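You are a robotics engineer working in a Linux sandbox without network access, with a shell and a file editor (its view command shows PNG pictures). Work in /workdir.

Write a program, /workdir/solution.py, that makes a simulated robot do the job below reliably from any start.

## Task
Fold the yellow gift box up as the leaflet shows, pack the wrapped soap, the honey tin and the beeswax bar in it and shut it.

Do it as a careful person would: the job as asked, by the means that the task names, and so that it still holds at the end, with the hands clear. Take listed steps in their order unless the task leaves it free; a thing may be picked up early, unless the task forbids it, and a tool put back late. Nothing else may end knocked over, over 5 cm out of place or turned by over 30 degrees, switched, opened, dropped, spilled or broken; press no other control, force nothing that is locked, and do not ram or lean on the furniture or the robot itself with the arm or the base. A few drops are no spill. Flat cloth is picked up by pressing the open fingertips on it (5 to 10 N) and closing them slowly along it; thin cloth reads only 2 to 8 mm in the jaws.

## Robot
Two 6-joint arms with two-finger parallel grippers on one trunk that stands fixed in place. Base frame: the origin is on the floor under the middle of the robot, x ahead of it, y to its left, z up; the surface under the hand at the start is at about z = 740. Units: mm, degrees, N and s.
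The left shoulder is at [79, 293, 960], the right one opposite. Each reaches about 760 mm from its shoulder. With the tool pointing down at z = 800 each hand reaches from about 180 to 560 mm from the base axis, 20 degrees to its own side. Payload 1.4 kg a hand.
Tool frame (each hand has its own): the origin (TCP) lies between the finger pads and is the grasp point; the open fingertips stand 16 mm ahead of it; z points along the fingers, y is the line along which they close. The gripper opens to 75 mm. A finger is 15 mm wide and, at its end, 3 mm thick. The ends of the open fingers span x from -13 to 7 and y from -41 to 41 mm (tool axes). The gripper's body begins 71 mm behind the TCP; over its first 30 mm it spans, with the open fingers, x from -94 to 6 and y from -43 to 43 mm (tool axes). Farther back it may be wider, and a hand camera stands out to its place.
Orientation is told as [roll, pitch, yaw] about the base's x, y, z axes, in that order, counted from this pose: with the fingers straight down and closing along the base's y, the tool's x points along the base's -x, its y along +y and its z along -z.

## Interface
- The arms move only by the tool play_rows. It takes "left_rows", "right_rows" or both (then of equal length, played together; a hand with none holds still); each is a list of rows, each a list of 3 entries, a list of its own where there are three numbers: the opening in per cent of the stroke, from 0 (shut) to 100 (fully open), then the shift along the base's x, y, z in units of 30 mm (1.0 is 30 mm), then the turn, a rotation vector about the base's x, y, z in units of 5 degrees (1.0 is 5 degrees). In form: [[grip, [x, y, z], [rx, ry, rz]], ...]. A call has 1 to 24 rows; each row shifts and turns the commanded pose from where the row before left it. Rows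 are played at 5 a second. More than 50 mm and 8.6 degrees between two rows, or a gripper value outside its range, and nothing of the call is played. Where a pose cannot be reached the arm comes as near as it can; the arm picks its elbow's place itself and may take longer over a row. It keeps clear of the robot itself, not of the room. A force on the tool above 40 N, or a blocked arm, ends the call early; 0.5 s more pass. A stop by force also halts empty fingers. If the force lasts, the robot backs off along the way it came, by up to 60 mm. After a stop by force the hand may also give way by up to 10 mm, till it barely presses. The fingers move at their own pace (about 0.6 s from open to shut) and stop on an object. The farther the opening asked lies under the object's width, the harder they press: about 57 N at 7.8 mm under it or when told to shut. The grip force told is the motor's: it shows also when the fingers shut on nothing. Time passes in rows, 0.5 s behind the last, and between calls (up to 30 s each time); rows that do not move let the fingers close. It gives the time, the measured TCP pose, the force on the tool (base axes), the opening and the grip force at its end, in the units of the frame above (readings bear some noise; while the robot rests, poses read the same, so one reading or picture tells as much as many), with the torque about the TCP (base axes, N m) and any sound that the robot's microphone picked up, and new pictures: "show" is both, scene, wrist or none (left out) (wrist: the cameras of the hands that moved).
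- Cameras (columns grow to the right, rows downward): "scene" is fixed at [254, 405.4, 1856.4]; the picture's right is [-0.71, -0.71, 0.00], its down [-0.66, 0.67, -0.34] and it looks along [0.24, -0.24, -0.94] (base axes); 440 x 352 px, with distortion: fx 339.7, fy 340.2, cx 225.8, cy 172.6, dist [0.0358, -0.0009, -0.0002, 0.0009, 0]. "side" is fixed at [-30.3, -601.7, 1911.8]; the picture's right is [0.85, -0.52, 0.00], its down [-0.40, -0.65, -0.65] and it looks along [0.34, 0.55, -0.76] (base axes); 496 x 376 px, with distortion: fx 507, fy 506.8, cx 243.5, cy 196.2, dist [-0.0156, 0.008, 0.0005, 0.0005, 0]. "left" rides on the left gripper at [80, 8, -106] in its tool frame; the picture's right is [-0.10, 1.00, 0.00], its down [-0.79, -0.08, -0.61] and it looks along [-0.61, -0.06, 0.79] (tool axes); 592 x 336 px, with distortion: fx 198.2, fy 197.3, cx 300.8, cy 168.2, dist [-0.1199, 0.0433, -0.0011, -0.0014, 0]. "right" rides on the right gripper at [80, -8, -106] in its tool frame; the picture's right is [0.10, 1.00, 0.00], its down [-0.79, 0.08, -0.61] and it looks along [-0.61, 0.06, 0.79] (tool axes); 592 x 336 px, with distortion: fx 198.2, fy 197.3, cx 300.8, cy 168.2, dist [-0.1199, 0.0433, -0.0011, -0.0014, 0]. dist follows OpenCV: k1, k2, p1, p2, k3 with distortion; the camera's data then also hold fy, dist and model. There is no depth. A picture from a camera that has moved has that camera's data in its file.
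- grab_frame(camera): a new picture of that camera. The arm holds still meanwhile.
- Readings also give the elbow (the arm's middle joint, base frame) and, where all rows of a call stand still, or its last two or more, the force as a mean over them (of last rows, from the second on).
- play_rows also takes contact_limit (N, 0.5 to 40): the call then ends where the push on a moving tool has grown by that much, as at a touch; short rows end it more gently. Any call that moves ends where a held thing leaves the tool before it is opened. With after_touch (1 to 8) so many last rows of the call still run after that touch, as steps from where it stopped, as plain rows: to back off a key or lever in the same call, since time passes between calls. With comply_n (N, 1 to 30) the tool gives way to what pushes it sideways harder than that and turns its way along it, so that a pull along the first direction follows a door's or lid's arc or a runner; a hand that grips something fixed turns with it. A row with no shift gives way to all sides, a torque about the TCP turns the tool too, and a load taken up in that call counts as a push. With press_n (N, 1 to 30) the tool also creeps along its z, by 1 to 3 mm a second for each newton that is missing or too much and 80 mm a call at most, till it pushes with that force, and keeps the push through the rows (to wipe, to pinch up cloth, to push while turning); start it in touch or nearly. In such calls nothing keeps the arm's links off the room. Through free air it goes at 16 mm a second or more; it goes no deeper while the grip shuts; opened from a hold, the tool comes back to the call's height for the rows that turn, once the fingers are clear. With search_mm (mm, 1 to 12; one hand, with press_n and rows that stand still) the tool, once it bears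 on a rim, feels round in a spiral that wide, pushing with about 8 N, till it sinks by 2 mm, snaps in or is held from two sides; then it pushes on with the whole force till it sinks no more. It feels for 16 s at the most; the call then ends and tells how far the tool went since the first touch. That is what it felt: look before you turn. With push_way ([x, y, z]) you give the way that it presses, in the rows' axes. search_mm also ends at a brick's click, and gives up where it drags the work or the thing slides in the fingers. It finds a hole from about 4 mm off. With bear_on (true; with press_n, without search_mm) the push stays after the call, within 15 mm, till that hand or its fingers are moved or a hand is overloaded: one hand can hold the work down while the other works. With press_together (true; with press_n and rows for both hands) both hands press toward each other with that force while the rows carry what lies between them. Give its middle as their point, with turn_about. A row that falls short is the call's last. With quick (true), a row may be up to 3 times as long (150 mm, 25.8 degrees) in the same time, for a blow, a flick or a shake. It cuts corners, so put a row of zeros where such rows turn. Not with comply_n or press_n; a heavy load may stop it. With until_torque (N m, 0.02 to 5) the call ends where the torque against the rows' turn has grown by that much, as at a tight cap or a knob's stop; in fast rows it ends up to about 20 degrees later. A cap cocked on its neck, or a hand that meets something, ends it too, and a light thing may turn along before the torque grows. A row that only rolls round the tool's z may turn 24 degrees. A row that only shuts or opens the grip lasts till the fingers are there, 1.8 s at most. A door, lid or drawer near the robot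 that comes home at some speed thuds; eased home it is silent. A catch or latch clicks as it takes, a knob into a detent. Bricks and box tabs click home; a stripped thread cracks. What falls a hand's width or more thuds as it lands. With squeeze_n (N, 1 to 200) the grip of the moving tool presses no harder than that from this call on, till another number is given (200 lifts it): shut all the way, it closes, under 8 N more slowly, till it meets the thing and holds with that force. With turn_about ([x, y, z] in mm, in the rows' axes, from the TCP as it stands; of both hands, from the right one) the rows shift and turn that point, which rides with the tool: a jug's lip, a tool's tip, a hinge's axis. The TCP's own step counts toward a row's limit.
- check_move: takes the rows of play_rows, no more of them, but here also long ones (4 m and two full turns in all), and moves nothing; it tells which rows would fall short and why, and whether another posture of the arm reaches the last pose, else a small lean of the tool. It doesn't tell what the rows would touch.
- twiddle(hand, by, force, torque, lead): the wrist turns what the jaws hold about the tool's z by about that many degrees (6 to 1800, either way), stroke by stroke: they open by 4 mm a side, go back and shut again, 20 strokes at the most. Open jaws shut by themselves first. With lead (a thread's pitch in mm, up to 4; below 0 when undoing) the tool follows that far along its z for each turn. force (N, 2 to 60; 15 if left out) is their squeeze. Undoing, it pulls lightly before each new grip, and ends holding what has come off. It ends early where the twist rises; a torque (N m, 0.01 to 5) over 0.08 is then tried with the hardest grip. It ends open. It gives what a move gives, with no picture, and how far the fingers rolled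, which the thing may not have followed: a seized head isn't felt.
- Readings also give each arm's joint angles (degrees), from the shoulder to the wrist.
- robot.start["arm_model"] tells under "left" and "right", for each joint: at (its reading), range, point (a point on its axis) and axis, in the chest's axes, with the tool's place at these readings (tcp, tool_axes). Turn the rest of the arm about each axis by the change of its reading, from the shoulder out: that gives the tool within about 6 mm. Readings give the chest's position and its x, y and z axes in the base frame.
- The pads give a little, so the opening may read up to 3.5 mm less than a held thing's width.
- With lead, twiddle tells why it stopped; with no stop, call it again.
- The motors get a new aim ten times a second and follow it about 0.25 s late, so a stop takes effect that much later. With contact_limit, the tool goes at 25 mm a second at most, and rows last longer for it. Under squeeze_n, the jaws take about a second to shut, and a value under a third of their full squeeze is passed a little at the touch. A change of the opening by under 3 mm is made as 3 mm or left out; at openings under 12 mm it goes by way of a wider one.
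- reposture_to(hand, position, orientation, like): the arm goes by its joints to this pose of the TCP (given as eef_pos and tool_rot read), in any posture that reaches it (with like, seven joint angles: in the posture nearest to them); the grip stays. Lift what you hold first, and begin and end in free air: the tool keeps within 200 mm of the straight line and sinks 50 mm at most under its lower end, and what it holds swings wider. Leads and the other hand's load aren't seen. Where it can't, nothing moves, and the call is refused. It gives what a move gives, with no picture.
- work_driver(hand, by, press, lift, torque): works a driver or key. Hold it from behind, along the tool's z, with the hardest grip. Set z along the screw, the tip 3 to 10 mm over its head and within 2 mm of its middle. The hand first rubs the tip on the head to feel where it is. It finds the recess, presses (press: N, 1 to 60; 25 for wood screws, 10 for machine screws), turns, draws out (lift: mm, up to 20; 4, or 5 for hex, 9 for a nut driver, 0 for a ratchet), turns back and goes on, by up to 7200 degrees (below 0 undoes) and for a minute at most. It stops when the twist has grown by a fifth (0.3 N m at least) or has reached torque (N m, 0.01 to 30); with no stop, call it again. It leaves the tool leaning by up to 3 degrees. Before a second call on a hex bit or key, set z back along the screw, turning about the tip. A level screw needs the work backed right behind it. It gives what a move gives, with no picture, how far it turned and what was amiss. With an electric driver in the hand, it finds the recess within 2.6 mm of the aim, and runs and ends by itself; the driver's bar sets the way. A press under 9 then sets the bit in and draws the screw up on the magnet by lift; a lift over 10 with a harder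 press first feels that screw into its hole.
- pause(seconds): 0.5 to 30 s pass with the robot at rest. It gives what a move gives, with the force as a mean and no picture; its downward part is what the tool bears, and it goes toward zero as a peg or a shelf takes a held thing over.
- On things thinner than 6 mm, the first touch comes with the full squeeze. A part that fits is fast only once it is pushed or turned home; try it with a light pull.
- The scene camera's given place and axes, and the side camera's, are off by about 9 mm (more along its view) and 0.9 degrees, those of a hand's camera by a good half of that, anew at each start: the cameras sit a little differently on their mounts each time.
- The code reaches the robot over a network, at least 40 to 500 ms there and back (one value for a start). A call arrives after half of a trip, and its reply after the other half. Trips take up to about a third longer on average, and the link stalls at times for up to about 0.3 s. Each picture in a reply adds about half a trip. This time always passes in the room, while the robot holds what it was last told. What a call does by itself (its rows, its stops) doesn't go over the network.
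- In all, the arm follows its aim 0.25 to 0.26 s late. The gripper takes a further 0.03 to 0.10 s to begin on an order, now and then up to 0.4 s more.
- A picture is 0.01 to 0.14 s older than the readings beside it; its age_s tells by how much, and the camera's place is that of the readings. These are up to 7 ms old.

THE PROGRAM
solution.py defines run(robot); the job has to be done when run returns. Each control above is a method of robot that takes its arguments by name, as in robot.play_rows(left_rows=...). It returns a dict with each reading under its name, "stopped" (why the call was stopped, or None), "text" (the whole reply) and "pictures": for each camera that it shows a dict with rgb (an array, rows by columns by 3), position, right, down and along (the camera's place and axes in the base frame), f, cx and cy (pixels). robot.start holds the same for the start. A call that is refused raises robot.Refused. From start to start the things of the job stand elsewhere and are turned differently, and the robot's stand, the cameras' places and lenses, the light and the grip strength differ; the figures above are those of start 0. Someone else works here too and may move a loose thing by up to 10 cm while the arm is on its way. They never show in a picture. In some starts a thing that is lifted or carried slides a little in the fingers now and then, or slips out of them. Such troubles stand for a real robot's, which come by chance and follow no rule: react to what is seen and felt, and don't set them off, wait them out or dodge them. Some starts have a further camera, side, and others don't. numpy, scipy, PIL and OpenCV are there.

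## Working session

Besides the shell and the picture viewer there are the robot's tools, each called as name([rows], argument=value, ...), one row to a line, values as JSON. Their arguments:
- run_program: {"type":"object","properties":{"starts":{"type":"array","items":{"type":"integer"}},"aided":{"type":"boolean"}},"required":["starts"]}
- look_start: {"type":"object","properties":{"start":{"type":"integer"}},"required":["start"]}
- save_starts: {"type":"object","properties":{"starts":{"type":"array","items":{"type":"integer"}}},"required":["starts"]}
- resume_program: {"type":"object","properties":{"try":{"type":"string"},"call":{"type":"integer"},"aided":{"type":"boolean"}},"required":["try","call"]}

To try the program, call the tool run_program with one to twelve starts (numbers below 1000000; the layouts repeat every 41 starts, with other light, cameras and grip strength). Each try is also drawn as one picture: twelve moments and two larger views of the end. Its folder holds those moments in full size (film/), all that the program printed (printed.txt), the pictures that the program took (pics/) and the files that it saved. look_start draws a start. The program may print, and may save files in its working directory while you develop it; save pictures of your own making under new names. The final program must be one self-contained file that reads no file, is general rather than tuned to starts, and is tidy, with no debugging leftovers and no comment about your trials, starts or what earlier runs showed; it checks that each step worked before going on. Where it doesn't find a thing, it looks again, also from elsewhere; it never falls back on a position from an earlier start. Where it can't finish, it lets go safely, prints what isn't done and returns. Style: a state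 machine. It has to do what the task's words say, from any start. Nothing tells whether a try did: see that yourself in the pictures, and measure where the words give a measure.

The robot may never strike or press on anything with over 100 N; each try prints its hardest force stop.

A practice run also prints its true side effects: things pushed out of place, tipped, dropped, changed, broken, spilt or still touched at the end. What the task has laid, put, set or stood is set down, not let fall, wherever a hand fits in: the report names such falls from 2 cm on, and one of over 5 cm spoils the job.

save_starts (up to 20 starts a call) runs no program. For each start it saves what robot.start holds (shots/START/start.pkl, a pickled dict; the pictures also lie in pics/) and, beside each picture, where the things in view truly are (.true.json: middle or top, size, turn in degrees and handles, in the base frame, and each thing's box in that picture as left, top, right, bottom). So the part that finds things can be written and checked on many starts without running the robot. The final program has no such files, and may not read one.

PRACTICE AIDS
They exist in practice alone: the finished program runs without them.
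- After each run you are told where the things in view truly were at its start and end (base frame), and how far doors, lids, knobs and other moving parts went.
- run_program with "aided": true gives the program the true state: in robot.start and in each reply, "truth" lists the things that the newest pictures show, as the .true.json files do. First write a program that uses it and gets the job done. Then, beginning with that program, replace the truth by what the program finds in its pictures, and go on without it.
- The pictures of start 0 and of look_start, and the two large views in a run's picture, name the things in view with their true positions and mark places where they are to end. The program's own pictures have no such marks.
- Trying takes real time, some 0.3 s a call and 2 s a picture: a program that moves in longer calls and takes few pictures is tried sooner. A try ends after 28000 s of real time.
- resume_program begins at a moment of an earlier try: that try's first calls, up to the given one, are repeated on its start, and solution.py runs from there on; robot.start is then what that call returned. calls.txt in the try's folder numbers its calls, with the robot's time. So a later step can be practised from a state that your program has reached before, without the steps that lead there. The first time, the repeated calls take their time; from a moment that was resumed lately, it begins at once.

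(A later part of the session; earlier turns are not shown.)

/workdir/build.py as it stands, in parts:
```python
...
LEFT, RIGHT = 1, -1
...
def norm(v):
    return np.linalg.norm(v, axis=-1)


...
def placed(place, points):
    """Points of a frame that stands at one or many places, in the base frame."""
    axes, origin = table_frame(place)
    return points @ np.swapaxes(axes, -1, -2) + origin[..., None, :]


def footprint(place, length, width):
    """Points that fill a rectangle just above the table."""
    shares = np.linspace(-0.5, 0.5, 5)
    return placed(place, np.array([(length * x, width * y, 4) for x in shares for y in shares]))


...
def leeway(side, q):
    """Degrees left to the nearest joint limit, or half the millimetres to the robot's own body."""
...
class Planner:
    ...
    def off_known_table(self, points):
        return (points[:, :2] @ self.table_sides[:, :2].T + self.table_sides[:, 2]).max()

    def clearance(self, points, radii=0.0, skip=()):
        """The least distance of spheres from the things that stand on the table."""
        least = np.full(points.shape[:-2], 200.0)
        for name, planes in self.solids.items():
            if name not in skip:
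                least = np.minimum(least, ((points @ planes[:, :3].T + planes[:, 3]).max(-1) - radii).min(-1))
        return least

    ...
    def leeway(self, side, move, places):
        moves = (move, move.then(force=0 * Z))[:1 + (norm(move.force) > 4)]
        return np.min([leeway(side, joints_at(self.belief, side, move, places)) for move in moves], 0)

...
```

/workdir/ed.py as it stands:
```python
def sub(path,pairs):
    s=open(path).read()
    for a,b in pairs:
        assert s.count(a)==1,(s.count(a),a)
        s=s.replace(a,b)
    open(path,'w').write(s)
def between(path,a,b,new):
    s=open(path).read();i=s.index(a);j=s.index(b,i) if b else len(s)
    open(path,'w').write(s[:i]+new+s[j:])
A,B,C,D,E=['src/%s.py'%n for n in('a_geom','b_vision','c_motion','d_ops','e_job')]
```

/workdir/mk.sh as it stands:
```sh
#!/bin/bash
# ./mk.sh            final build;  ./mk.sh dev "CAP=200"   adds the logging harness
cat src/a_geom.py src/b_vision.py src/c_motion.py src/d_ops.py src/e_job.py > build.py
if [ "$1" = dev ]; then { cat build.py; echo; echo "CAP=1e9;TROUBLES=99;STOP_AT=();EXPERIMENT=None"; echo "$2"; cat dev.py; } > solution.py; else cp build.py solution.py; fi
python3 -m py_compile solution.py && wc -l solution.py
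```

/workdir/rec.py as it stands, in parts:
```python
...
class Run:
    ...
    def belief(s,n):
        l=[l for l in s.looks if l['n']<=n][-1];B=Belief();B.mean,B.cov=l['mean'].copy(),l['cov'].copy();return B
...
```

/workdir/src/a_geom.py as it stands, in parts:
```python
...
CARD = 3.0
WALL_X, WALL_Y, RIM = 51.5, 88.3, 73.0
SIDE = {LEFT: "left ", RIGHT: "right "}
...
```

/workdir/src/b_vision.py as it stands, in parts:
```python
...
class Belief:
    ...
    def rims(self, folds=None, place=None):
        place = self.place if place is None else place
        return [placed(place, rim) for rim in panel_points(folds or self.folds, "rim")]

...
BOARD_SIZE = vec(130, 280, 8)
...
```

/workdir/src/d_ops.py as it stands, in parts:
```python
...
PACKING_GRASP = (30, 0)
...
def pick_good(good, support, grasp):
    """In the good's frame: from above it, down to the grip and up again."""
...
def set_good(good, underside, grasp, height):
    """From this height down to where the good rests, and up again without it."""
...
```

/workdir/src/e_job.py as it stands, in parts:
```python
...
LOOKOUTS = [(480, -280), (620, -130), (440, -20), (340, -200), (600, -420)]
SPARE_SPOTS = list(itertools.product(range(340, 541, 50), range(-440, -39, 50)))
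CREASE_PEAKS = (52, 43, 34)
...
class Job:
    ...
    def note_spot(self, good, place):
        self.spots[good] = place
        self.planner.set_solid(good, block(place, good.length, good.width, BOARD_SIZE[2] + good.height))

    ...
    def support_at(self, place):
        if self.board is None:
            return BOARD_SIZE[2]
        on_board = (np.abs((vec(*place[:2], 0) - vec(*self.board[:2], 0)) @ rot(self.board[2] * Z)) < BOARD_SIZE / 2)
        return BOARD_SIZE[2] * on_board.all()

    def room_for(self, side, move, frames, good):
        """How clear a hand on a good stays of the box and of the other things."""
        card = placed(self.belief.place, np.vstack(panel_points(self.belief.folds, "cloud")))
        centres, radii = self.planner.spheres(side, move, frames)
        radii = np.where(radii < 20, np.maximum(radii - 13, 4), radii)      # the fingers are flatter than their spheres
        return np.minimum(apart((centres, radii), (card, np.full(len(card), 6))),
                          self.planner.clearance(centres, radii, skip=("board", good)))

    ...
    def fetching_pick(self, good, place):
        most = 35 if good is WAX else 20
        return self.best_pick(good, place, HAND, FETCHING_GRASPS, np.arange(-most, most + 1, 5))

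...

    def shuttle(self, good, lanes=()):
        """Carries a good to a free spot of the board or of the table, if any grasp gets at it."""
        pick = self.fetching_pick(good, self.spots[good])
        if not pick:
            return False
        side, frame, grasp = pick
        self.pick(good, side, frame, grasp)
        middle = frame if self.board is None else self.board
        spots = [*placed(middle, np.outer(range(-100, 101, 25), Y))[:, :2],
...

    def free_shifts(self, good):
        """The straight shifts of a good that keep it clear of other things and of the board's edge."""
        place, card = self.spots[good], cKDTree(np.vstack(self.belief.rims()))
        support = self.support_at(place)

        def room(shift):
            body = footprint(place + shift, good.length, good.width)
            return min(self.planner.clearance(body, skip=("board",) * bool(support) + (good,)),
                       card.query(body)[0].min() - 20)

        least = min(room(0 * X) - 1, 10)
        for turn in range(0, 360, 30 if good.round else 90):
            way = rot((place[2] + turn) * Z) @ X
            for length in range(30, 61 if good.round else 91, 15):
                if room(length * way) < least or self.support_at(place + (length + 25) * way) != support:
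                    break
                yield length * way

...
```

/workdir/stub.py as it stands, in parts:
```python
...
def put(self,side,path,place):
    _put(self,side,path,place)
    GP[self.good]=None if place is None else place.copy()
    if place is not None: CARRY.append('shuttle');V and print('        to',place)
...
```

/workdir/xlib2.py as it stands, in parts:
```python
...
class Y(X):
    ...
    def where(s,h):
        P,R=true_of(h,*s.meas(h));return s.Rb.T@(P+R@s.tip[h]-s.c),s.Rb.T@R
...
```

```bash
cd /workdir; sed -i 's/^WALL_X, WALL_Y, RIM = 51.5, 88.3, 73.0/WALL_X, WALL_Y = 51.5, 88.3/' src/a_geom.py; grep -n "WALL_X, WALL_Y" src/*.py; (python3 stub.py 21 7 3 > /tmp/a.txt 2>&1 & python3 stub.py 39 12 26 > /tmp/b.txt 2>&1; wait); cat /tmp/a.txt /tmp/b.txt; ./mk.sh dev "CAP=950;TROUBLES=5"; rm -rf src_067; cp -r src src_067
```

```text
src/a_geom.py:252:WALL_X, WALL_Y = 51.5, 88.3
src/a_geom.py:286:        "floor": Panel(None, (0, 0), (1, 0), both([(-WALL_X, WALL_Y), (WALL_X, WALL_Y)])),
== start 21
Trouble in packing: there is no free spot for the wrapped soap
Trouble in packing: there is no free spot for the wrapped soap
Trouble in packing: there is no free spot for the wrapped soap
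Not done: packing (wrapped soap) keeps failing. Side walls latched: 2 of 2. Goods not packed: wrapped soap, honey tin. Lid at -8 of 90 degrees.
   t 687 cpu 39 calls 429 rows 1574 pics 125 worst leeway 2.2 lfr lfr lfr rfr lwa shuttle pull nopull shuttle pull
== start 7
Trouble in packing: there is no free spot for the beeswax bar
Trouble in packing: there is no free spot for the beeswax bar
Trouble in packing: there is no free spot for the beeswax bar
Trouble in packing: there is no free spot for the beeswax bar
Trouble in packing: there is no free spot for the beeswax bar
Not done: packing (beeswax bar) keeps failing. Side walls latched: 2 of 2. Goods not packed: wrapped soap, beeswax bar, honey tin. Lid at -8 of 90 degrees.
   t 670 cpu 39 calls 424 rows 1507 pics 130 worst leeway 3.8 lfr lfr lfr rfr rfr lwa
== start 3
The box is folded, packed and shut.
   t 760 cpu 26 calls 483 rows 1742 pics 131 worst leeway 3.8 lfr lfr lfr rfr rfr lwa shuttle pull shuttle lwa rwa
== start 39
The box is folded, packed and shut.
   t 762 cpu 27 calls 478 rows 1767 pics 131 worst leeway 3.8 lfr lfr lfr rfr lwa shuttle pull shuttle lwa rwa
== start 12
The box is folded, packed and shut.
   t 764 cpu 58 calls 461 rows 1695 pics 134 worst leeway 3.8 lfl lfr lfr rfr lwa shuttle lwa rwa
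== start 26
The box is folded, packed and shut.
   t 745 cpu 25 calls 476 rows 1698 pics 130 worst leeway 3.8 lfr lfr lfr rfr lwa shuttle shuttle lwa rwa
2661 solution.py
```

```bash
cd /workdir; python3 - <<'E'
from ed import *
between(E,'    def shuttle(','    def free_shifts(','''    def spare_spot(self, good, side, frame, grasp, lanes):
        """Where a good that is held in this way can be set down for the right hand to take, or None."""
        middle = frame if self.board is None else self.board
        on_board = placed(middle, np.outer(range(-100, 101, 20), Y))[:, :2]
        on_table = [spot for spot in SPARE_SPOTS if not self.support_at(spot)]
        taken, best = cKDTree(np.vstack([*self.belief.rims(), *lanes])), (-np.inf, None)
        for spots, support in ((on_board, BOARD_SIZE[2]), (on_table, 0)):
            places = np.array([(*spot, yaw) for spot in spots for yaw in range(-90, 91, 15)]).reshape(-1, 3)
            bodies = footprint(places, good.length + 10, good.width + 40)
            astray = np.maximum(self.planner.off_known_table(bodies), 0)
            free = ((self.planner.clearance(bodies, skip=("board",) * bool(support) + (good,)) > 2)
                    & (taken.query(bodies)[0].min(-1) > 30) & (astray < 130)
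                    & (bodies[..., 0].min(-1) > self.planner.table_edge + 20))
            places, astray = places[free], astray[free]
            moves = [(side, move) for move in set_good(good, support * Z, grasp, 85)[:3:2]]
            moves += [(RIGHT, move) for move in pick_good(good, support, PACKING_GRASP)[:3:2]]
            room = np.min([*(self.planner.leeway(s, move, places) for s, move in moves),
                           *(self.room_for(s, move, places, good) for s, move in moves[1::2])], 0)
            score = np.where(room > 3, np.minimum(room, 18) - norm(places - frame) / 100 - astray / 15, -np.inf)
            if score.max(initial=-np.inf) > best[0]:
                best = score.max(), places[score.argmax()]
        return best[1]

    def shuttle(self, good, lanes=()):
        """Carries a good to a better spot, if a grasp gets at it and there is such a spot."""
        pick = self.fetching_pick(good, self.spots[good])
        place = pick and self.spare_spot(good, *pick, lanes)
        if place is None:
            return False
        side, _, grasp = pick
        self.pick(good, *pick)
        self.put(side, set_good(good, self.support_at(place) * Z, grasp, 85), place)
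        self.note_spot(good, place)
        return True

''')
sub(E,[('range(340, 541, 50), range(-440, -39, 50)','range(320, 601, 25), range(-440, -19, 25)')])
sub(C,[('(points[:, :2] @ self.table_sides[:, :2].T + self.table_sides[:, 2]).max()','(points[..., :2] @ self.table_sides[:, :2].T + self.table_sides[:, 2]).max((-2, -1))')])
E
(python3 stub.py 21 3 -v > /tmp/a.txt 2>&1 & python3 stub.py 7 39 -v > /tmp/b.txt 2>&1; wait); cat /tmp/a.txt /tmp/b.txt | grep -E "==|PACK|pick|pull| to |Trouble|Error|  t " | cut -c1-150
```

```text
== start 21
  429 cpu  19 PACK          beeswax bar  at [480. 180.  10.] {'l': 'latch'}
        pick beeswax bar (-1, array([ 689., -177.,  -34.]), (52, 0))
        to [595 -90  15]
  471 cpu  21 PACK          beeswax bar  at [460. 120.  30.] {}
        pick beeswax bar (-1, array([595., -90.,  15.]), (30, 0))
  497 cpu  22 PACK          wrapped soap at [460. 120.  30.] {}
        pull wrapped soap [ 685.9 -173.3  -71. ] True
  515 cpu  25 PACK          wrapped soap at [460. 120.  30.] {}
        pull wrapped soap [ 685.9 -173.3  -71. ] False
        pick honey tin (-1, array([ 605., -210.,  -38.]), (30, 0))
        to [545 -65   0]
  544 cpu  28 PACK          wrapped soap at [460. 120.  30.] {}
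        pull wrapped soap [ 615.  -197.7  -71. ] True
  560 cpu  30 PACK          wrapped soap at [460. 120.  30.] {}
        pick wrapped soap (-1, array([ 615. , -197.7,  -51. ]), (40, 0))
        to [ 613.6 -200.7  -15. ]
  584 cpu  32 PACK          wrapped soap at [460. 120.  30.] {}
        pick wrapped soap (-1, array([ 613.6, -200.7,  -15. ]), (30, 0))
  608 cpu  32 PACK          honey tin    at [460. 120.  30.] {}
        pick honey tin (-1, array([545., -65.,   0.]), (30, 0))
   t 799 cpu 37 calls 504 rows 1808 pics 135 worst leeway 2.2 lfr lfr lfr rfr lwa shuttle pull nopull shuttle pull shuttle lwa rwa
== start 3
  435 cpu  16 PACK          beeswax bar  at [440. 200.   0.] {'l': 'latch'}
        pick beeswax bar (-1, array([ 612., -151.,   81.]), (52, 0))
        to [ 616.3 -146.    45. ]
  477 cpu  19 PACK          beeswax bar  at [460. 120.  30.] {}
        pick beeswax bar (-1, array([ 616.3, -146. ,   45. ]), (30, 0))
  504 cpu  19 PACK          wrapped soap at [460. 120.  30.] {}
        pull wrapped soap [ 669.6 -158.3 -101. ] True
  519 cpu  20 PACK          wrapped soap at [460. 120.  30.] {}
        pick wrapped soap (-1, array([ 669.6, -158.3,   64. ]), (52, 0))
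        to [ 616.3 -146.    45. ]
  542 cpu  21 PACK          wrapped soap at [460. 120.  30.] {}
        pick wrapped soap (-1, array([ 616.3, -146. ,   45. ]), (30, 0))
  566 cpu  22 PACK          honey tin    at [460. 120.  30.] {}
        pick honey tin (-1, array([ 523., -138.,  -53.]), (30, 0))
   t 761 cpu 27 calls 483 rows 1744 pics 131 worst leeway 3.8 lfr lfr lfr rfr rfr lwa shuttle pull shuttle lwa rwa
== start 7
  454 cpu  25 PACK          beeswax bar  at [440. 200.   0.] {'l': 'latch'}
        pick beeswax bar (-1, array([631., -71.,  76.]), (52, 0))
        to [ 570 -165  -15]
  498 cpu  26 PACK          beeswax bar  at [420.  60. -20.] {}
        pick beeswax bar (-1, array([ 570., -165.,  -15.]), (30, 0))
  528 cpu  26 PACK          wrapped soap at [420.  60. -20.] {}
        pick wrapped soap (-1, array([545., -52.,  74.]), (30, 0))
  559 cpu  27 PACK          honey tin    at [420.  60. -20.] {}
        pick honey tin (-1, array([719., -90., 377.]), (52, 0))
        to [538.9 -45.2  90. ]
  584 cpu  28 PACK          honey tin    at [420.  60. -20.] {}
        pick honey tin (-1, array([538.9, -45.2,  90. ]), (30, 0))
   t 791 cpu 33 calls 481 rows 1865 pics 130 worst leeway 0.8 lfr lfr lfr rfr rfr lwa shuttle shuttle lwa rwa
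== start 39
  428 cpu  16 PACK          beeswax bar  at [440. 180.  10.] {'l': 'latch'}
        pick beeswax bar (-1, array([ 689., -130.,  342.]), (52, 0))
        to [ 570 -115   75]
  472 cpu  19 PACK          beeswax bar  at [460. 120.  30.] {}
        pick beeswax bar (-1, array([ 570., -115.,   75.]), (30, 0))
  500 cpu  20 PACK          wrapped soap at [460. 120.  30.] {}
        pick wrapped soap (-1, array([ 655., -211.,  345.]), (30, 0))
  527 cpu  20 PACK          honey tin    at [460. 120.  30.] {}
        pull honey tin [693.3 -51.2 158. ] True
  541 cpu  21 PACK          honey tin    at [460. 120.  30.] {}
        pick honey tin (-1, array([693.3, -51.2, 368. ]), (52, 0))
        to [545 -65  90]
  568 cpu  24 PACK          honey tin    at [460. 120.  30.] {}
        pick honey tin (-1, array([545., -65.,  90.]), (30, 0))
   t 763 cpu 29 calls 478 rows 1760 pics 131 worst leeway 3.8 lfr lfr lfr rfr lwa shuttle pull shuttle lwa rwa
```

```bash
cd /workdir; python3 - <<'E'
from ed import *
sub(E,[('good.length + 10, good.width + 40)','good.length + 20, good.width + 46)'),('+ (good,)) > 2)','+ (good,)) > 4)'),
('for yaw in range(-90, 91, 15)]).reshape(-1, 3)','for yaw in range(-90, 91, 15)], float).reshape(-1, 3)')])
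E
(python3 stub.py 21 3 12 37 -v > /tmp/a.txt 2>&1 & python3 stub.py 7 39 26 28 -v > /tmp/b.txt 2>&1; wait); cat /tmp/a.txt /tmp/b.txt | grep -E "==|pull| to |Trouble|Error|  t " | cut -c1-150;  ./mk.sh dev "CAP=950;TROUBLES=5"; rm -rf src_067; cp -r src src_067
```

```text
== start 21
        to [595. -65.   0.]
        pull wrapped soap [ 685.9 -173.3  -71. ] True
        pull wrapped soap [ 685.9 -173.3  -71. ] False
        to [545. -65.  15.]
        pull wrapped soap [ 615.  -197.7  -71. ] True
        to [ 613.6 -200.7  -15. ]
   t 802 cpu 39 calls 504 rows 1810 pics 135 worst leeway 2.2 lfr lfr lfr rfr lwa shuttle pull nopull shuttle pull shuttle lwa rwa
== start 3
        to [ 616.3 -146.    60. ]
        pull wrapped soap [ 669.6 -158.3 -101. ] True
        to [ 636.2 -148.1   30. ]
   t 761 cpu 27 calls 483 rows 1745 pics 131 worst leeway 3.8 lfr lfr lfr rfr rfr lwa shuttle pull shuttle lwa rwa
== start 12
        to [ 629.4 -230.9   45. ]
   t 765 cpu 59 calls 461 rows 1697 pics 134 worst leeway 3.8 lfl lfr lfr rfr lwa shuttle lwa rwa
== start 37
        to [445. -90. -60.]
   t 775 cpu 55 calls 462 rows 1759 pics 134 worst leeway 2.8 lfl lfr lfr rfr lwa shuttle lwa rwa
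== start 7
        to [ 520. -165.   75.]
        to [538.9 -45.2  90. ]
   t 791 cpu 34 calls 480 rows 1867 pics 130 worst leeway 2.0 lfr lfr lfr rfr rfr lwa shuttle shuttle lwa rwa
== start 39
        to [ 570. -115.   75.]
        pull honey tin [693.3 -51.2 158. ] True
        to [545. -65.  90.]
   t 761 cpu 28 calls 478 rows 1760 pics 131 worst leeway 3.8 lfr lfr lfr rfr lwa shuttle pull shuttle lwa rwa
== start 26
        to [420. -65.  45.]
        to [ 553.9 -144.2   90. ]
   t 743 cpu 23 calls 475 rows 1700 pics 130 worst leeway 3.8 lfr lfr lfr rfr lwa shuttle shuttle lwa rwa
== start 28
        to [ 642.1 -255.1  -30. ]
   t 772 cpu 57 calls 460 rows 1747 pics 134 worst leeway 3.8 lfl lfr lfr rfr lwa shuttle lwa rwa
2662 solution.py
```

run_program(starts=[226,162,89,94,95,104,105,85,93,107,84,78], aided=true)

```text
start 226: the program ran to its end; ended at 275 s after 151 calls; force stops 1, the hardest at 40 N; side effects: none; picture: runs/067_start226/film.png
truly, at the start (base frame, mm): yellow gift box middle [475.0, 221.0, 741.0], turned -94.0 degrees; wrapped soap middle [771.0, -145.0, 756.0], turned -71.0 degrees; yellow gift box inside top [479.0, 221.0, 743.0], turned -94.0 degrees; honey tin middle [605.0, -210.0, 757.0], turned -68.0 degrees; beeswax bar middle [689.0, -177.0, 756.0], turned -64.0 degrees; yellow gift box right front ear middle [382.0, 119.0, 741.0], turned to -0.0 degrees (shut 90.0, open 0.0); yellow gift box front wall middle [388.0, 226.0, 741.0], turned to 0.0 degrees (shut 90.0, open 0.0); yellow gift box right outer wall middle [467.0, 96.0, 741.0], turned to -0.0 degrees (shut 90.0, open 0.0); yellow gift box right wall top middle [465.0, 56.0, 741.0], turned to 0.0 degrees (shut 90.0, open 0.0);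 yellow gift box right inner wall middle [462.0, 18.0, 741.0], turned to 0.0 degrees (shut 90.0, open 0.0); yellow gift box left front ear middle [395.0, 334.0, 741.0], turned to -0.0 degrees (shut 90.0, open 0.0); yellow gift box right back ear middle [555.0, 108.0, 741.0], turned to 0.0 degrees (shut 90.0, open 0.0); yellow gift box back wall middle [563.0, 216.0, 741.0], turned to -0.0 degrees (shut 90.0, open 0.0); yellow gift box left outer wall middle [483.0, 346.0, 741.0], turned to -0.0 degrees (shut 90.0, open 0.0); yellow gift box left wall top middle [485.0, 386.0, 741.0], turned to 0.0 degrees (shut 90.0, open 0.0); yellow gift box left back ear middle [568.0, 323.0, 741.0], turned to 0.0 degrees (shut 90.0, open 0.0)
truly, at the end (base frame, mm): yellow gift box middle [470.0, 220.0, 742.0], turned -94.0 degrees; wrapped soap middle [771.0, -145.0, 756.0], turned -71.0 degrees; yellow gift box inside top [474.0, 220.0, 743.0], turned -94.0 degrees; honey tin middle [605.0, -210.0, 757.0], turned -68.0 degrees; beeswax bar middle [689.0, -177.0, 756.0], turned -64.0 degrees; yellow gift box left front ear middle [391.0, 333.0, 742.0], turned to 0.3 degrees (shut 90.0, open 0.0); yellow gift box left inner wall middle [483.0, 424.0, 742.0], turned to 0.0 degrees (shut 90.0, open 0.0); yellow gift box left wall top middle [481.0, 385.0, 742.0], turned to 0.0 degrees (shut 90.0, open 0.0); yellow gift box front wall middle [383.0, 226.0, 742.0], turned to 0.0 degrees (shut 90.0, open 0.0); yellow gift box left outer wall middle [478.0, 345.0, 742.0], turned to 0.0 degrees (shut 90.0, open 0.0)
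truly, parts that move: yellow gift box right front ear turns from 90 (shut) to 0 (open) degrees: -0 at the start, -0 to 0.1 on the way, 0.1 at the end; yellow gift box front wall turns from 90 (shut) to 0 (open) degrees: 0 at the start, 0 to 0 on the way, 0 at the end; yellow gift box right outer wall turns from 90 (shut) to 0 (open) degrees: -0 at the start, -0 to 0.1 on the way, 0 at the end; yellow gift box right wall top turns from 90 (shut) to 0 (open) degrees: 0 at the start, 0 to 0 on the way, -0 at the end; yellow gift box right inner wall turns from 90 (shut) to 0 (open) degrees: 0 at the start, 0 to 0 on the way, 0 at the end; yellow gift box left front ear turns from 90 (shut) to 0 (open) degrees: -0 at the start, -0 to 0.3 on the way, 0.3 at the end; yellow gift box right back ear turns from 90 (shut) to 0 (open) degrees: 0 at the start, 0 to 0 on the way, 0 at the end; yellow gift box back wall turns from 90 (shut) to 0 (open) degrees: -0 at the start, -0.1 to -0 on the way, -0.1 at the end
Trouble in creasing the front wall: the left fingers are 57.7 mm apart, not 60 to 72
Trouble in withdrawing: the left hand cannot reach that far
Trouble in creasing the front wall: the left fingers are 56.4 mm apart, not 60 to 72
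Trouble in withdrawing: the left hand cannot reach that far
Trouble in creasing the front wall: a move was cut short: stopped in row 7 (left hand): the force on the tool passed its limit at 40 N (the readings are from after the stop); the commanded pose is now the measured one
Trouble in creasing the front wall: the left fingers are 57.7 mm apart, not 60 to 72
Trouble in withdrawing: the left hand cannot reach that far
Trouble in creasing the front wall: the left fingers are 56.1 mm apart, not 60 to 72
Trouble in withdrawing: the left hand cannot reach that far
Not done: creasing the front wall keeps failing. Side walls latched: 0 of 2. Goods not packed: wrapped soap, beeswax bar, honey tin. Lid at -1 of 90 degrees.
t 274 in CREASE_FRONT

start 162: the program ran to its end; ended at 711 s after 501 calls; force stops 0; side effects: none; picture: runs/067_start162/film.png
truly, at the start (base frame, mm): yellow gift box middle [471.0, 218.0, 741.0], turned -102.0 degrees; wrapped soap middle [655.0, -212.0, 756.0], turned 155.0 degrees; yellow gift box inside top [475.0, 217.0, 743.0], turned -102.0 degrees; honey tin middle [723.0, -47.0, 757.0], turned 158.0 degrees; beeswax bar middle [689.0, -130.0, 756.0], turned 162.0 degrees; yellow gift box right front ear middle [365.0, 130.0, 741.0], turned to -0.0 degrees (shut 90.0, open 0.0); yellow gift box front wall middle [386.0, 236.0, 741.0], turned to -0.0 degrees (shut 90.0, open 0.0); yellow gift box right outer wall middle [446.0, 95.0, 741.0], turned to -0.0 degrees (shut 90.0, open 0.0); yellow gift box right wall top middle [438.0, 56.0, 741.0], turned to 0.0 degrees (shut 90.0, open 0.0); yellow gift box right inner wall middle [430.0, 18.0, 741.0], turned to 0.0 degrees (shut 90.0, open 0.0); yellow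 gift box right back ear middle [534.0, 94.0, 741.0], turned to 0.0 degrees (shut 90.0, open 0.0); yellow gift box left front ear middle [409.0, 341.0, 741.0], turned to -0.0 degrees (shut 90.0, open 0.0); yellow gift box back wall middle [558.0, 200.0, 741.0], turned to -0.0 degrees (shut 90.0, open 0.0); yellow gift box left outer wall middle [497.0, 340.0, 741.0], turned to -0.0 degrees (shut 90.0, open 0.0); yellow gift box right lid wing middle [620.0, 81.0, 741.0], turned to 0.0 degrees (shut 90.0, open 0.0); yellow gift box left wall top middle [505.0, 379.0, 741.0], turned to 0.0 degrees (shut 90.0, open 0.0)
truly, at the end (base frame, mm): yellow gift box inside top [506.0, 112.0, 743.0], turned -41.0 degrees; yellow gift box left wall top middle [439.0, 164.0, 815.0], turned to 81.8 degrees (shut 90.0, open 0.0); yellow gift box left outer wall middle [436.0, 167.0, 778.0], turned to 89.7 degrees (shut 90.0, open 0.0)
truly, parts that move: yellow gift box right front ear turns from 90 (shut) to 0 (open) degrees: -0 at the start, -23.3 to 140 on the way, 89.5 at the end; yellow gift box front wall turns from 90 (shut) to 0 (open) degrees: -0 at the start, -0 to 145.1 on the way, 89.3 at the end; yellow gift box right outer wall turns from 90 (shut) to 0 (open) degrees: -0 at the start, -0 to 90.3 on the way, 89.7 at the end; yellow gift box right wall top turns from 90 (shut) to 0 (open) degrees: 0 at the start, -0.4 to 84.4 on the way, 77.9 at the end; yellow gift box right inner wall turns from 90 (shut) to 0 (open) degrees: 0 at the start, -0.8 to 111.4 on the way, 101.4 at the end; yellow gift box right back ear turns from 90 (shut) to 0 (open) degrees: 0 at the start, 0 to 127.7 on the way, 89.5 at the end; yellow gift box left front ear turns from 90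 (shut) to 0 (open) degrees: -0 at the start, -23.3 to 142 on the way, 89.5 at the end; yellow gift box back wall turns from 90 (shut) to 0 (open) degrees: -0 at the start, -0.4 to 91.1 on the way, 91 at the end
The box is folded, packed and shut.
t 710 in DONE

start 89: the program ran to its end; ended at 883 s after 555 calls; force stops 0; side effects: none; picture: runs/067_start89/film.png
truly, at the start (base frame, mm): yellow gift box middle [465.0, 347.0, 741.0], turned -100.0 degrees; wrapped soap middle [545.0, -52.0, 756.0], turned 74.0 degrees; yellow gift box inside top [469.0, 347.0, 743.0], turned -100.0 degrees; honey tin middle [719.0, -90.0, 757.0], turned 77.0 degrees; beeswax bar middle [631.0, -71.0, 756.0], turned 81.0 degrees; yellow gift box right front ear middle [360.0, 257.0, 741.0], turned to -0.0 degrees (shut 90.0, open 0.0); yellow gift box front wall middle [379.0, 363.0, 741.0], turned to -0.0 degrees (shut 90.0, open 0.0); yellow gift box right outer wall middle [442.0, 224.0, 741.0], turned to -0.0 degrees (shut 90.0, open 0.0); yellow gift box right wall top middle [435.0, 185.0, 741.0], turned to 0.0 degrees (shut 90.0, open 0.0); yellow gift box right inner wall middle [428.0, 147.0, 741.0], turned to 0.0 degrees (shut 90.0, open 0.0); yellow gift box left front ear middle [399.0, 469.0, 741.0], turned to -0.0 degrees (shut 90.0, open 0.0); yellow gift box right back ear middle [531.0, 226.0, 741.0], turned to 0.0 degrees (shut 90.0, open 0.0); yellow gift box back wall middle [552.0, 332.0, 741.0], turned to -0.0 degrees (shut 90.0, open 0.0); yellow gift box left outer wall middle [487.0, 470.0, 741.0], turned to -0.0 degrees (shut 90.0, open 0.0); yellow gift box left wall top middle [494.0, 510.0, 741.0], turned to 0.0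 degrees (shut 90.0, open 0.0); yellow gift box right lid wing middle [617.0, 214.0, 741.0], turned to 0.0 degrees (shut 90.0, open 0.0)
truly, at the end (base frame, mm): yellow gift box middle [521.0, 162.0, 741.0], turned -31.0 degrees; yellow gift box inside top [523.0, 166.0, 743.0], turned -31.0 degrees; yellow gift box left wall top middle [448.0, 207.0, 815.0], turned to 81.8 degrees (shut 90.0, open 0.0); yellow gift box left outer wall middle [446.0, 208.0, 778.0], turned to 89.7 degrees (shut 90.0, open 0.0); yellow gift box left inner wall middle [452.0, 205.0, 780.0], turned to 97.6 degrees (shut 90.0, open 0.0); yellow gift box left lid wing middle [458.0, 203.0, 786.0], turned to 93.4 degrees (shut 90.0, open 0.0)
truly, parts that move: yellow gift box right front ear turns from 90 (shut) to 0 (open) degrees: -0 at the start, -35.9 to 140.4 on the way, 89.5 at the end; yellow gift box front wall turns from 90 (shut) to 0 (open) degrees: -0 at the start, -0 to 149.2 on the way, 89.3 at the end; yellow gift box right outer wall turns from 90 (shut) to 0 (open) degrees: -0 at the start, -0 to 90.3 on the way, 89.7 at the end; yellow gift box right wall top turns from 90 (shut) to 0 (open) degrees: 0 at the start, -0.1 to 94.8 on the way, 82.2 at the end; yellow gift box right inner wall turns from 90 (shut) to 0 (open) degrees: 0 at the start, -0.3 to 110.2 on the way, 97.2 at the end; yellow gift box left front ear turns from 90 (shut) to 0 (open) degrees: -0 at the start, -35.9 to 144.3 on the way, 89.5 at the end; yellow gift box right back ear turns from 90 (shut) to 0 (open) degrees: 0 at the start, 0 to 126.8 on the way, 89.5 at the end; yellow gift box back wall turns from 90 (shut) to 0 (open) degrees: -0 at the start, -0.2 to 91.1 on the way, 91 at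 the end
Trouble in raising the front wall: a move was cut short: stopped in row 12 (right hand): the arm was blocked; the commanded pose is now the measured one
The box is folded, packed and shut.
t 882 in DONE

start 94: the program ran to its end; ended at 785 s after 514 calls; force stops 0; side effects: none; picture: runs/067_start94/film.png
truly, at the start (base frame, mm): yellow gift box middle [366.0, 195.0, 741.0], turned -82.0 degrees; wrapped soap middle [643.0, -234.0, 756.0], turned -116.0 degrees; yellow gift box inside top [370.0, 196.0, 743.0], turned -82.0 degrees; honey tin middle [479.0, -164.0, 757.0], turned -113.0 degrees; beeswax bar middle [562.0, -199.0, 756.0], turned -109.0 degrees; yellow gift box right front ear middle [296.0, 76.0, 741.0], turned to -0.0 degrees (shut 90.0, open 0.0); yellow gift box front wall middle [279.0, 183.0, 741.0], turned to -0.0 degrees (shut 90.0, open 0.0); yellow gift box right outer wall middle [384.0, 72.0, 741.0], turned to -0.0 degrees (shut 90.0, open 0.0); yellow gift box right wall top middle [390.0, 32.0, 741.0], turned to 0.0 degrees (shut 90.0, open 0.0); yellow gift box right inner wall middle [396.0, -6.0, 741.0], turned to 0.0 degrees (shut 90.0, open 0.0); yellow gift box right back ear middle [467.0, 101.0, 741.0], turned to 0.0 degrees (shut 90.0, open 0.0); yellow gift box back wall middle [453.0, 208.0, 741.0], turned to -0.0 degrees (shut 90.0, open 0.0); yellow gift box left front ear middle [265.0, 289.0, 741.0], turned to -0.0 degrees (shut 90.0, open 0.0); yellow gift box left outer wall middle [348.0, 319.0, 741.0], turned to -0.0 degrees (shut 90.0, open 0.0); yellow gift box left back ear middle [436.0, 315.0, 741.0], turned to 0.0 degrees (shut 90.0, open 0.0); yellow gift box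 left wall top middle [342.0, 358.0, 741.0], turned to 0.0 degrees (shut 90.0, open 0.0)
truly, at the end (base frame, mm): yellow gift box inside top [549.0, 130.0, 743.0], turned -41.0 degrees; yellow gift box left wall top middle [481.0, 183.0, 815.0], turned to 80.8 degrees (shut 90.0, open 0.0); yellow gift box left outer wall middle [479.0, 185.0, 778.0], turned to 89.7 degrees (shut 90.0, open 0.0); yellow gift box left inner wall middle [484.0, 180.0, 780.0], turned to 98.6 degrees (shut 90.0, open 0.0)
truly, parts that move: yellow gift box right front ear turns from 90 (shut) to 0 (open) degrees: -0 at the start, -28.6 to 135.9 on the way, 89.5 at the end; yellow gift box front wall turns from 90 (shut) to 0 (open) degrees: -0 at the start, -0 to 147.5 on the way, 89.3 at the end; yellow gift box right outer wall turns from 90 (shut) to 0 (open) degrees: -0 at the start, -0 to 90.3 on the way, 89.7 at the end; yellow gift box right wall top turns from 90 (shut) to 0 (open) degrees: 0 at the start, -0.5 to 85.3 on the way, 78.2 at the end; yellow gift box right inner wall turns from 90 (shut) to 0 (open) degrees: 0 at the start, -1 to 111.4 on the way, 101.1 at the end; yellow gift box right back ear turns from 90 (shut) to 0 (open) degrees: 0 at the start, 0 to 127.3 on the way, 89.5 at the end; yellow gift box back wall turns from 90 (shut) to 0 (open) degrees: -0 at the start, -0.5 to 91.1 on the way, 91 at the end; yellow gift box left front ear turns from 90 (shut) to 0 (open) degrees: -0 at the start, -28.6 to 140.7 on the way, 89.5 at the end
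Trouble in creasing the front wall: the left fingers are 56.6 mm apart, not 60 to 72
Trouble in withdrawing: the left hand cannot reach that far
Trouble in creasing the front wall: the left fingers are 55.8 mm apart, not 60 to 72
Trouble in withdrawing: the left hand cannot reach that far
The box is folded, packed and shut.
t 785 in DONE

start 95: the program ran to its end; ended at 658 s after 459 calls; force stops 0; side effects: none; picture: runs/067_start95/film.png
truly, at the start (base frame, mm): yellow gift box middle [467.0, 259.0, 741.0], turned -141.0 degrees; wrapped soap middle [402.0, -113.0, 756.0], turned -17.0 degrees; yellow gift box inside top [469.0, 256.0, 743.0], turned -141.0 degrees; honey tin middle [358.0, -286.0, 757.0], turned -14.0 degrees; beeswax bar middle [380.0, -198.0, 756.0], turned -10.0 degrees; yellow gift box right outer wall middle [370.0, 181.0, 741.0], turned to -0.0 degrees (shut 90.0, open 0.0); yellow gift box right wall top middle [339.0, 156.0, 741.0], turned to 0.0 degrees (shut 90.0, open 0.0); yellow gift box right inner wall middle [308.0, 131.0, 741.0], turned to 0.0 degrees (shut 90.0, open 0.0); yellow gift box right front ear middle [328.0, 259.0, 741.0], turned to -0.0 degrees (shut 90.0, open 0.0); goods board middle [380.0, -198.0, 744.0], turned -14.0 degrees; yellow gift box right back ear middle [437.0, 124.0, 741.0], turned to 0.0 degrees (shut 90.0, open 0.0); yellow gift box front wall middle [411.0, 327.0, 741.0], turned to 0.0 degrees (shut 90.0, open 0.0); yellow gift box back wall middle [522.0, 191.0, 741.0], turned to -0.0 degrees (shut 90.0, open 0.0); yellow gift box right lid wing middle [495.0, 59.0, 741.0], turned to 0.0 degrees (shut 90.0, open 0.0); yellow gift box lid middle [577.0,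 124.0, 741.0], turned to -0.0 degrees (shut 90.0, open 0.0); yellow gift box left front ear middle [496.0, 394.0, 741.0], turned to -0.0 degrees (shut 90.0, open 0.0)
truly, at the end (base frame, mm): yellow gift box inside top [545.0, 128.0, 743.0], turned -41.0 degrees; goods board middle [380.0, -198.0, 744.0], turned -14.0 degrees; yellow gift box left wall top middle [478.0, 181.0, 815.0], turned to 81.3 degrees (shut 90.0, open 0.0)
truly, parts that move: yellow gift box right outer wall turns from 90 (shut) to 0 (open) degrees: -0 at the start, -0 to 90.3 on the way, 89.7 at the end; yellow gift box right wall top turns from 90 (shut) to 0 (open) degrees: 0 at the start, 0 to 83.9 on the way, 78.1 at the end; yellow gift box right inner wall turns from 90 (shut) to 0 (open) degrees: 0 at the start, 0 to 110.3 on the way, 101.2 at the end; yellow gift box right front ear turns from 90 (shut) to 0 (open) degrees: -0 at the start, -30.1 to 134.8 on the way, 89.5 at the end; yellow gift box right back ear turns from 90 (shut) to 0 (open) degrees: 0 at the start, 0 to 125.5 on the way, 89.5 at the end; yellow gift box front wall turns from 90 (shut) to 0 (open) degrees: 0 at the start, 0 to 147.8 on the way, 89.3 at the end; yellow gift box back wall turns from 90 (shut) to 0 (open) degrees: -0 at the start, -0.1 to 91.1 on the way, 91 at the end; yellow gift box right lid wing turns from 90 (shut) to 0 (open) degrees: 0 at the start, -2.8 to 166.2 on the way, 94 at the end
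Trouble in raising the back wall: the right fingers are 0.0 mm apart, not 0.8 to 5
The box is folded, packed and shut.
t 658 in DONE

start 104: the program ran to its end; ended at 931 s after 521 calls; force stops 0; side effects: none; picture: runs/067_start104/film.png
truly, at the start (base frame, mm): yellow gift box middle [435.0, 96.0, 741.0], turned -93.0 degrees; wrapped soap middle [448.0, -253.0, 756.0], turned 29.0 degrees; yellow gift box inside top [439.0, 95.0, 743.0], turned -93.0 degrees; honey tin middle [542.0, -404.0, 757.0], turned 32.0 degrees; beeswax bar middle [494.0, -328.0, 756.0], turned 36.0 degrees; yellow gift box right front ear middle [343.0, -8.0, 741.0], turned to -0.0 degrees (shut 90.0, open 0.0); yellow gift box front wall middle [347.0, 99.0, 741.0], turned to 0.0 degrees (shut 90.0, open 0.0); yellow gift box right outer wall middle [429.0, -29.0, 741.0], turned to -0.0 degrees (shut 90.0, open 0.0); yellow gift box right wall top middle [427.0, -69.0, 741.0], turned to 0.0 degrees (shut 90.0, open 0.0); yellow gift box left front ear middle [353.0, 207.0, 741.0], turned to -0.0 degrees (shut 90.0, open 0.0); yellow gift box right inner wall middle [426.0, -108.0, 741.0], turned to 0.0 degrees (shut 90.0, open 0.0); yellow gift box right back ear middle [516.0, -16.0, 741.0], turned to 0.0 degrees (shut 90.0, open 0.0); yellow gift box left outer wall middle [440.0, 221.0, 741.0], turned to -0.0 degrees (shut 90.0, open 0.0); goods board middle [494.0, -328.0, 744.0], turned 32.0 degrees; yellow gift box back wall middle [523.0, 92.0, 741.0], turned to -0.0 degrees (shut 90.0, open 0.0); yellow gift box left wall top middle [442.0, 260.0, 741.0], turned to 0.0 degrees (shut 90.0, open 0.0)
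truly, at the end (base frame, mm): yellow gift box middle [522.0, 61.0, 741.0], turned -51.0 degrees; yellow gift box inside top [525.0, 64.0, 743.0], turned -51.0 degrees; goods board middle [494.0, -328.0, 744.0], turned 32.0 degrees
truly, parts that move: yellow gift box right front ear turns from 90 (shut) to 0 (open) degrees: -0 at the start, -30.7 to 141.8 on the way, 89.5 at the end; yellow gift box front wall turns from 90 (shut) to 0 (open) degrees: 0 at the start, 0 to 147.9 on the way, 89.3 at the end; yellow gift box right outer wall turns from 90 (shut) to 0 (open) degrees: -0 at the start, -0 to 90.3 on the way, 89.7 at the end; yellow gift box right wall top turns from 90 (shut) to 0 (open) degrees: 0 at the start, -0.1 to 92.3 on the way, 83.9 at the end; yellow gift box left front ear turns from 90 (shut) to 0 (open) degrees: -0 at the start, -30.7 to 138.5 on the way, 89.5 at the end; yellow gift box right inner wall turns from 90 (shut) to 0 (open) degrees: 0 at the start, -0.1 to 110.7 on the way, 95.5 at the end; yellow gift box right back ear turns from 90 (shut) to 0 (open) degrees: 0 at the start, 0 to 130.6 on the way, 89.4 at the end; yellow gift box left outer wall turns from 90 (shut) to 0 (open) degrees: -0 at the start, -0 to 90.3 on the way, 89.7 at the end
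Trouble in creasing the front wall: the left fingers are 55.4 mm apart, not 60 to 72
Trouble in withdrawing: the left hand cannot reach that far
The box is folded, packed and shut.
t 930 in DONE

start 105: the program ran to its end; ended at 691 s after 454 calls; force stops 0; side effects: none; picture: runs/067_start105/film.png
truly, at the start (base frame, mm): yellow gift box middle [302.0, 236.0, 741.0], turned -115.0 degrees; wrapped soap middle [500.0, -244.0, 756.0], turned -148.0 degrees; yellow gift box inside top [305.0, 235.0, 743.0], turned -115.0 degrees; honey tin middle [399.0, -97.0, 757.0], turned -145.0 degrees; beeswax bar middle [450.0, -171.0, 756.0], turned -141.0 degrees; yellow gift box back wall middle [382.0, 199.0, 741.0], turned to -0.0 degrees (shut 90.0, open 0.0); yellow gift box right back ear middle [334.0, 102.0, 741.0], turned to 0.0 degrees (shut 90.0, open 0.0); yellow gift box right outer wall middle [249.0, 123.0, 741.0], turned to -0.0 degrees (shut 90.0, open 0.0); yellow gift box lid middle [460.0, 162.0, 741.0], turned to -0.0 degrees (shut 90.0, open 0.0); yellow gift box right lid wing middle [415.0, 69.0, 741.0], turned to 0.0 degrees (shut 90.0, open 0.0); yellow gift box left back ear middle [426.0, 297.0, 741.0], turned to 0.0 degrees (shut 90.0, open 0.0); yellow gift box right wall top middle [232.0, 87.0, 741.0], turned to 0.0 degrees (shut 90.0, open 0.0); yellow gift box front wall middle [222.0, 273.0, 741.0], turned to 0.0 degrees (shut 90.0, open 0.0); yellow gift box right inner wall middle [215.0, 52.0, 741.0], turned to 0.0 degrees (shut 90.0, open 0.0); goods board middle [450.0, -171.0, 744.0], turned -145.0 degrees; yellow gift box right front ear middle [178.0, 175.0, 741.0], turned to -0.0 degrees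 (shut 90.0, open 0.0)
truly, at the end (base frame, mm): yellow gift box inside top [525.0, 25.0, 743.0], turned -52.0 degrees; goods board middle [450.0, -171.0, 744.0], turned -145.0 degrees
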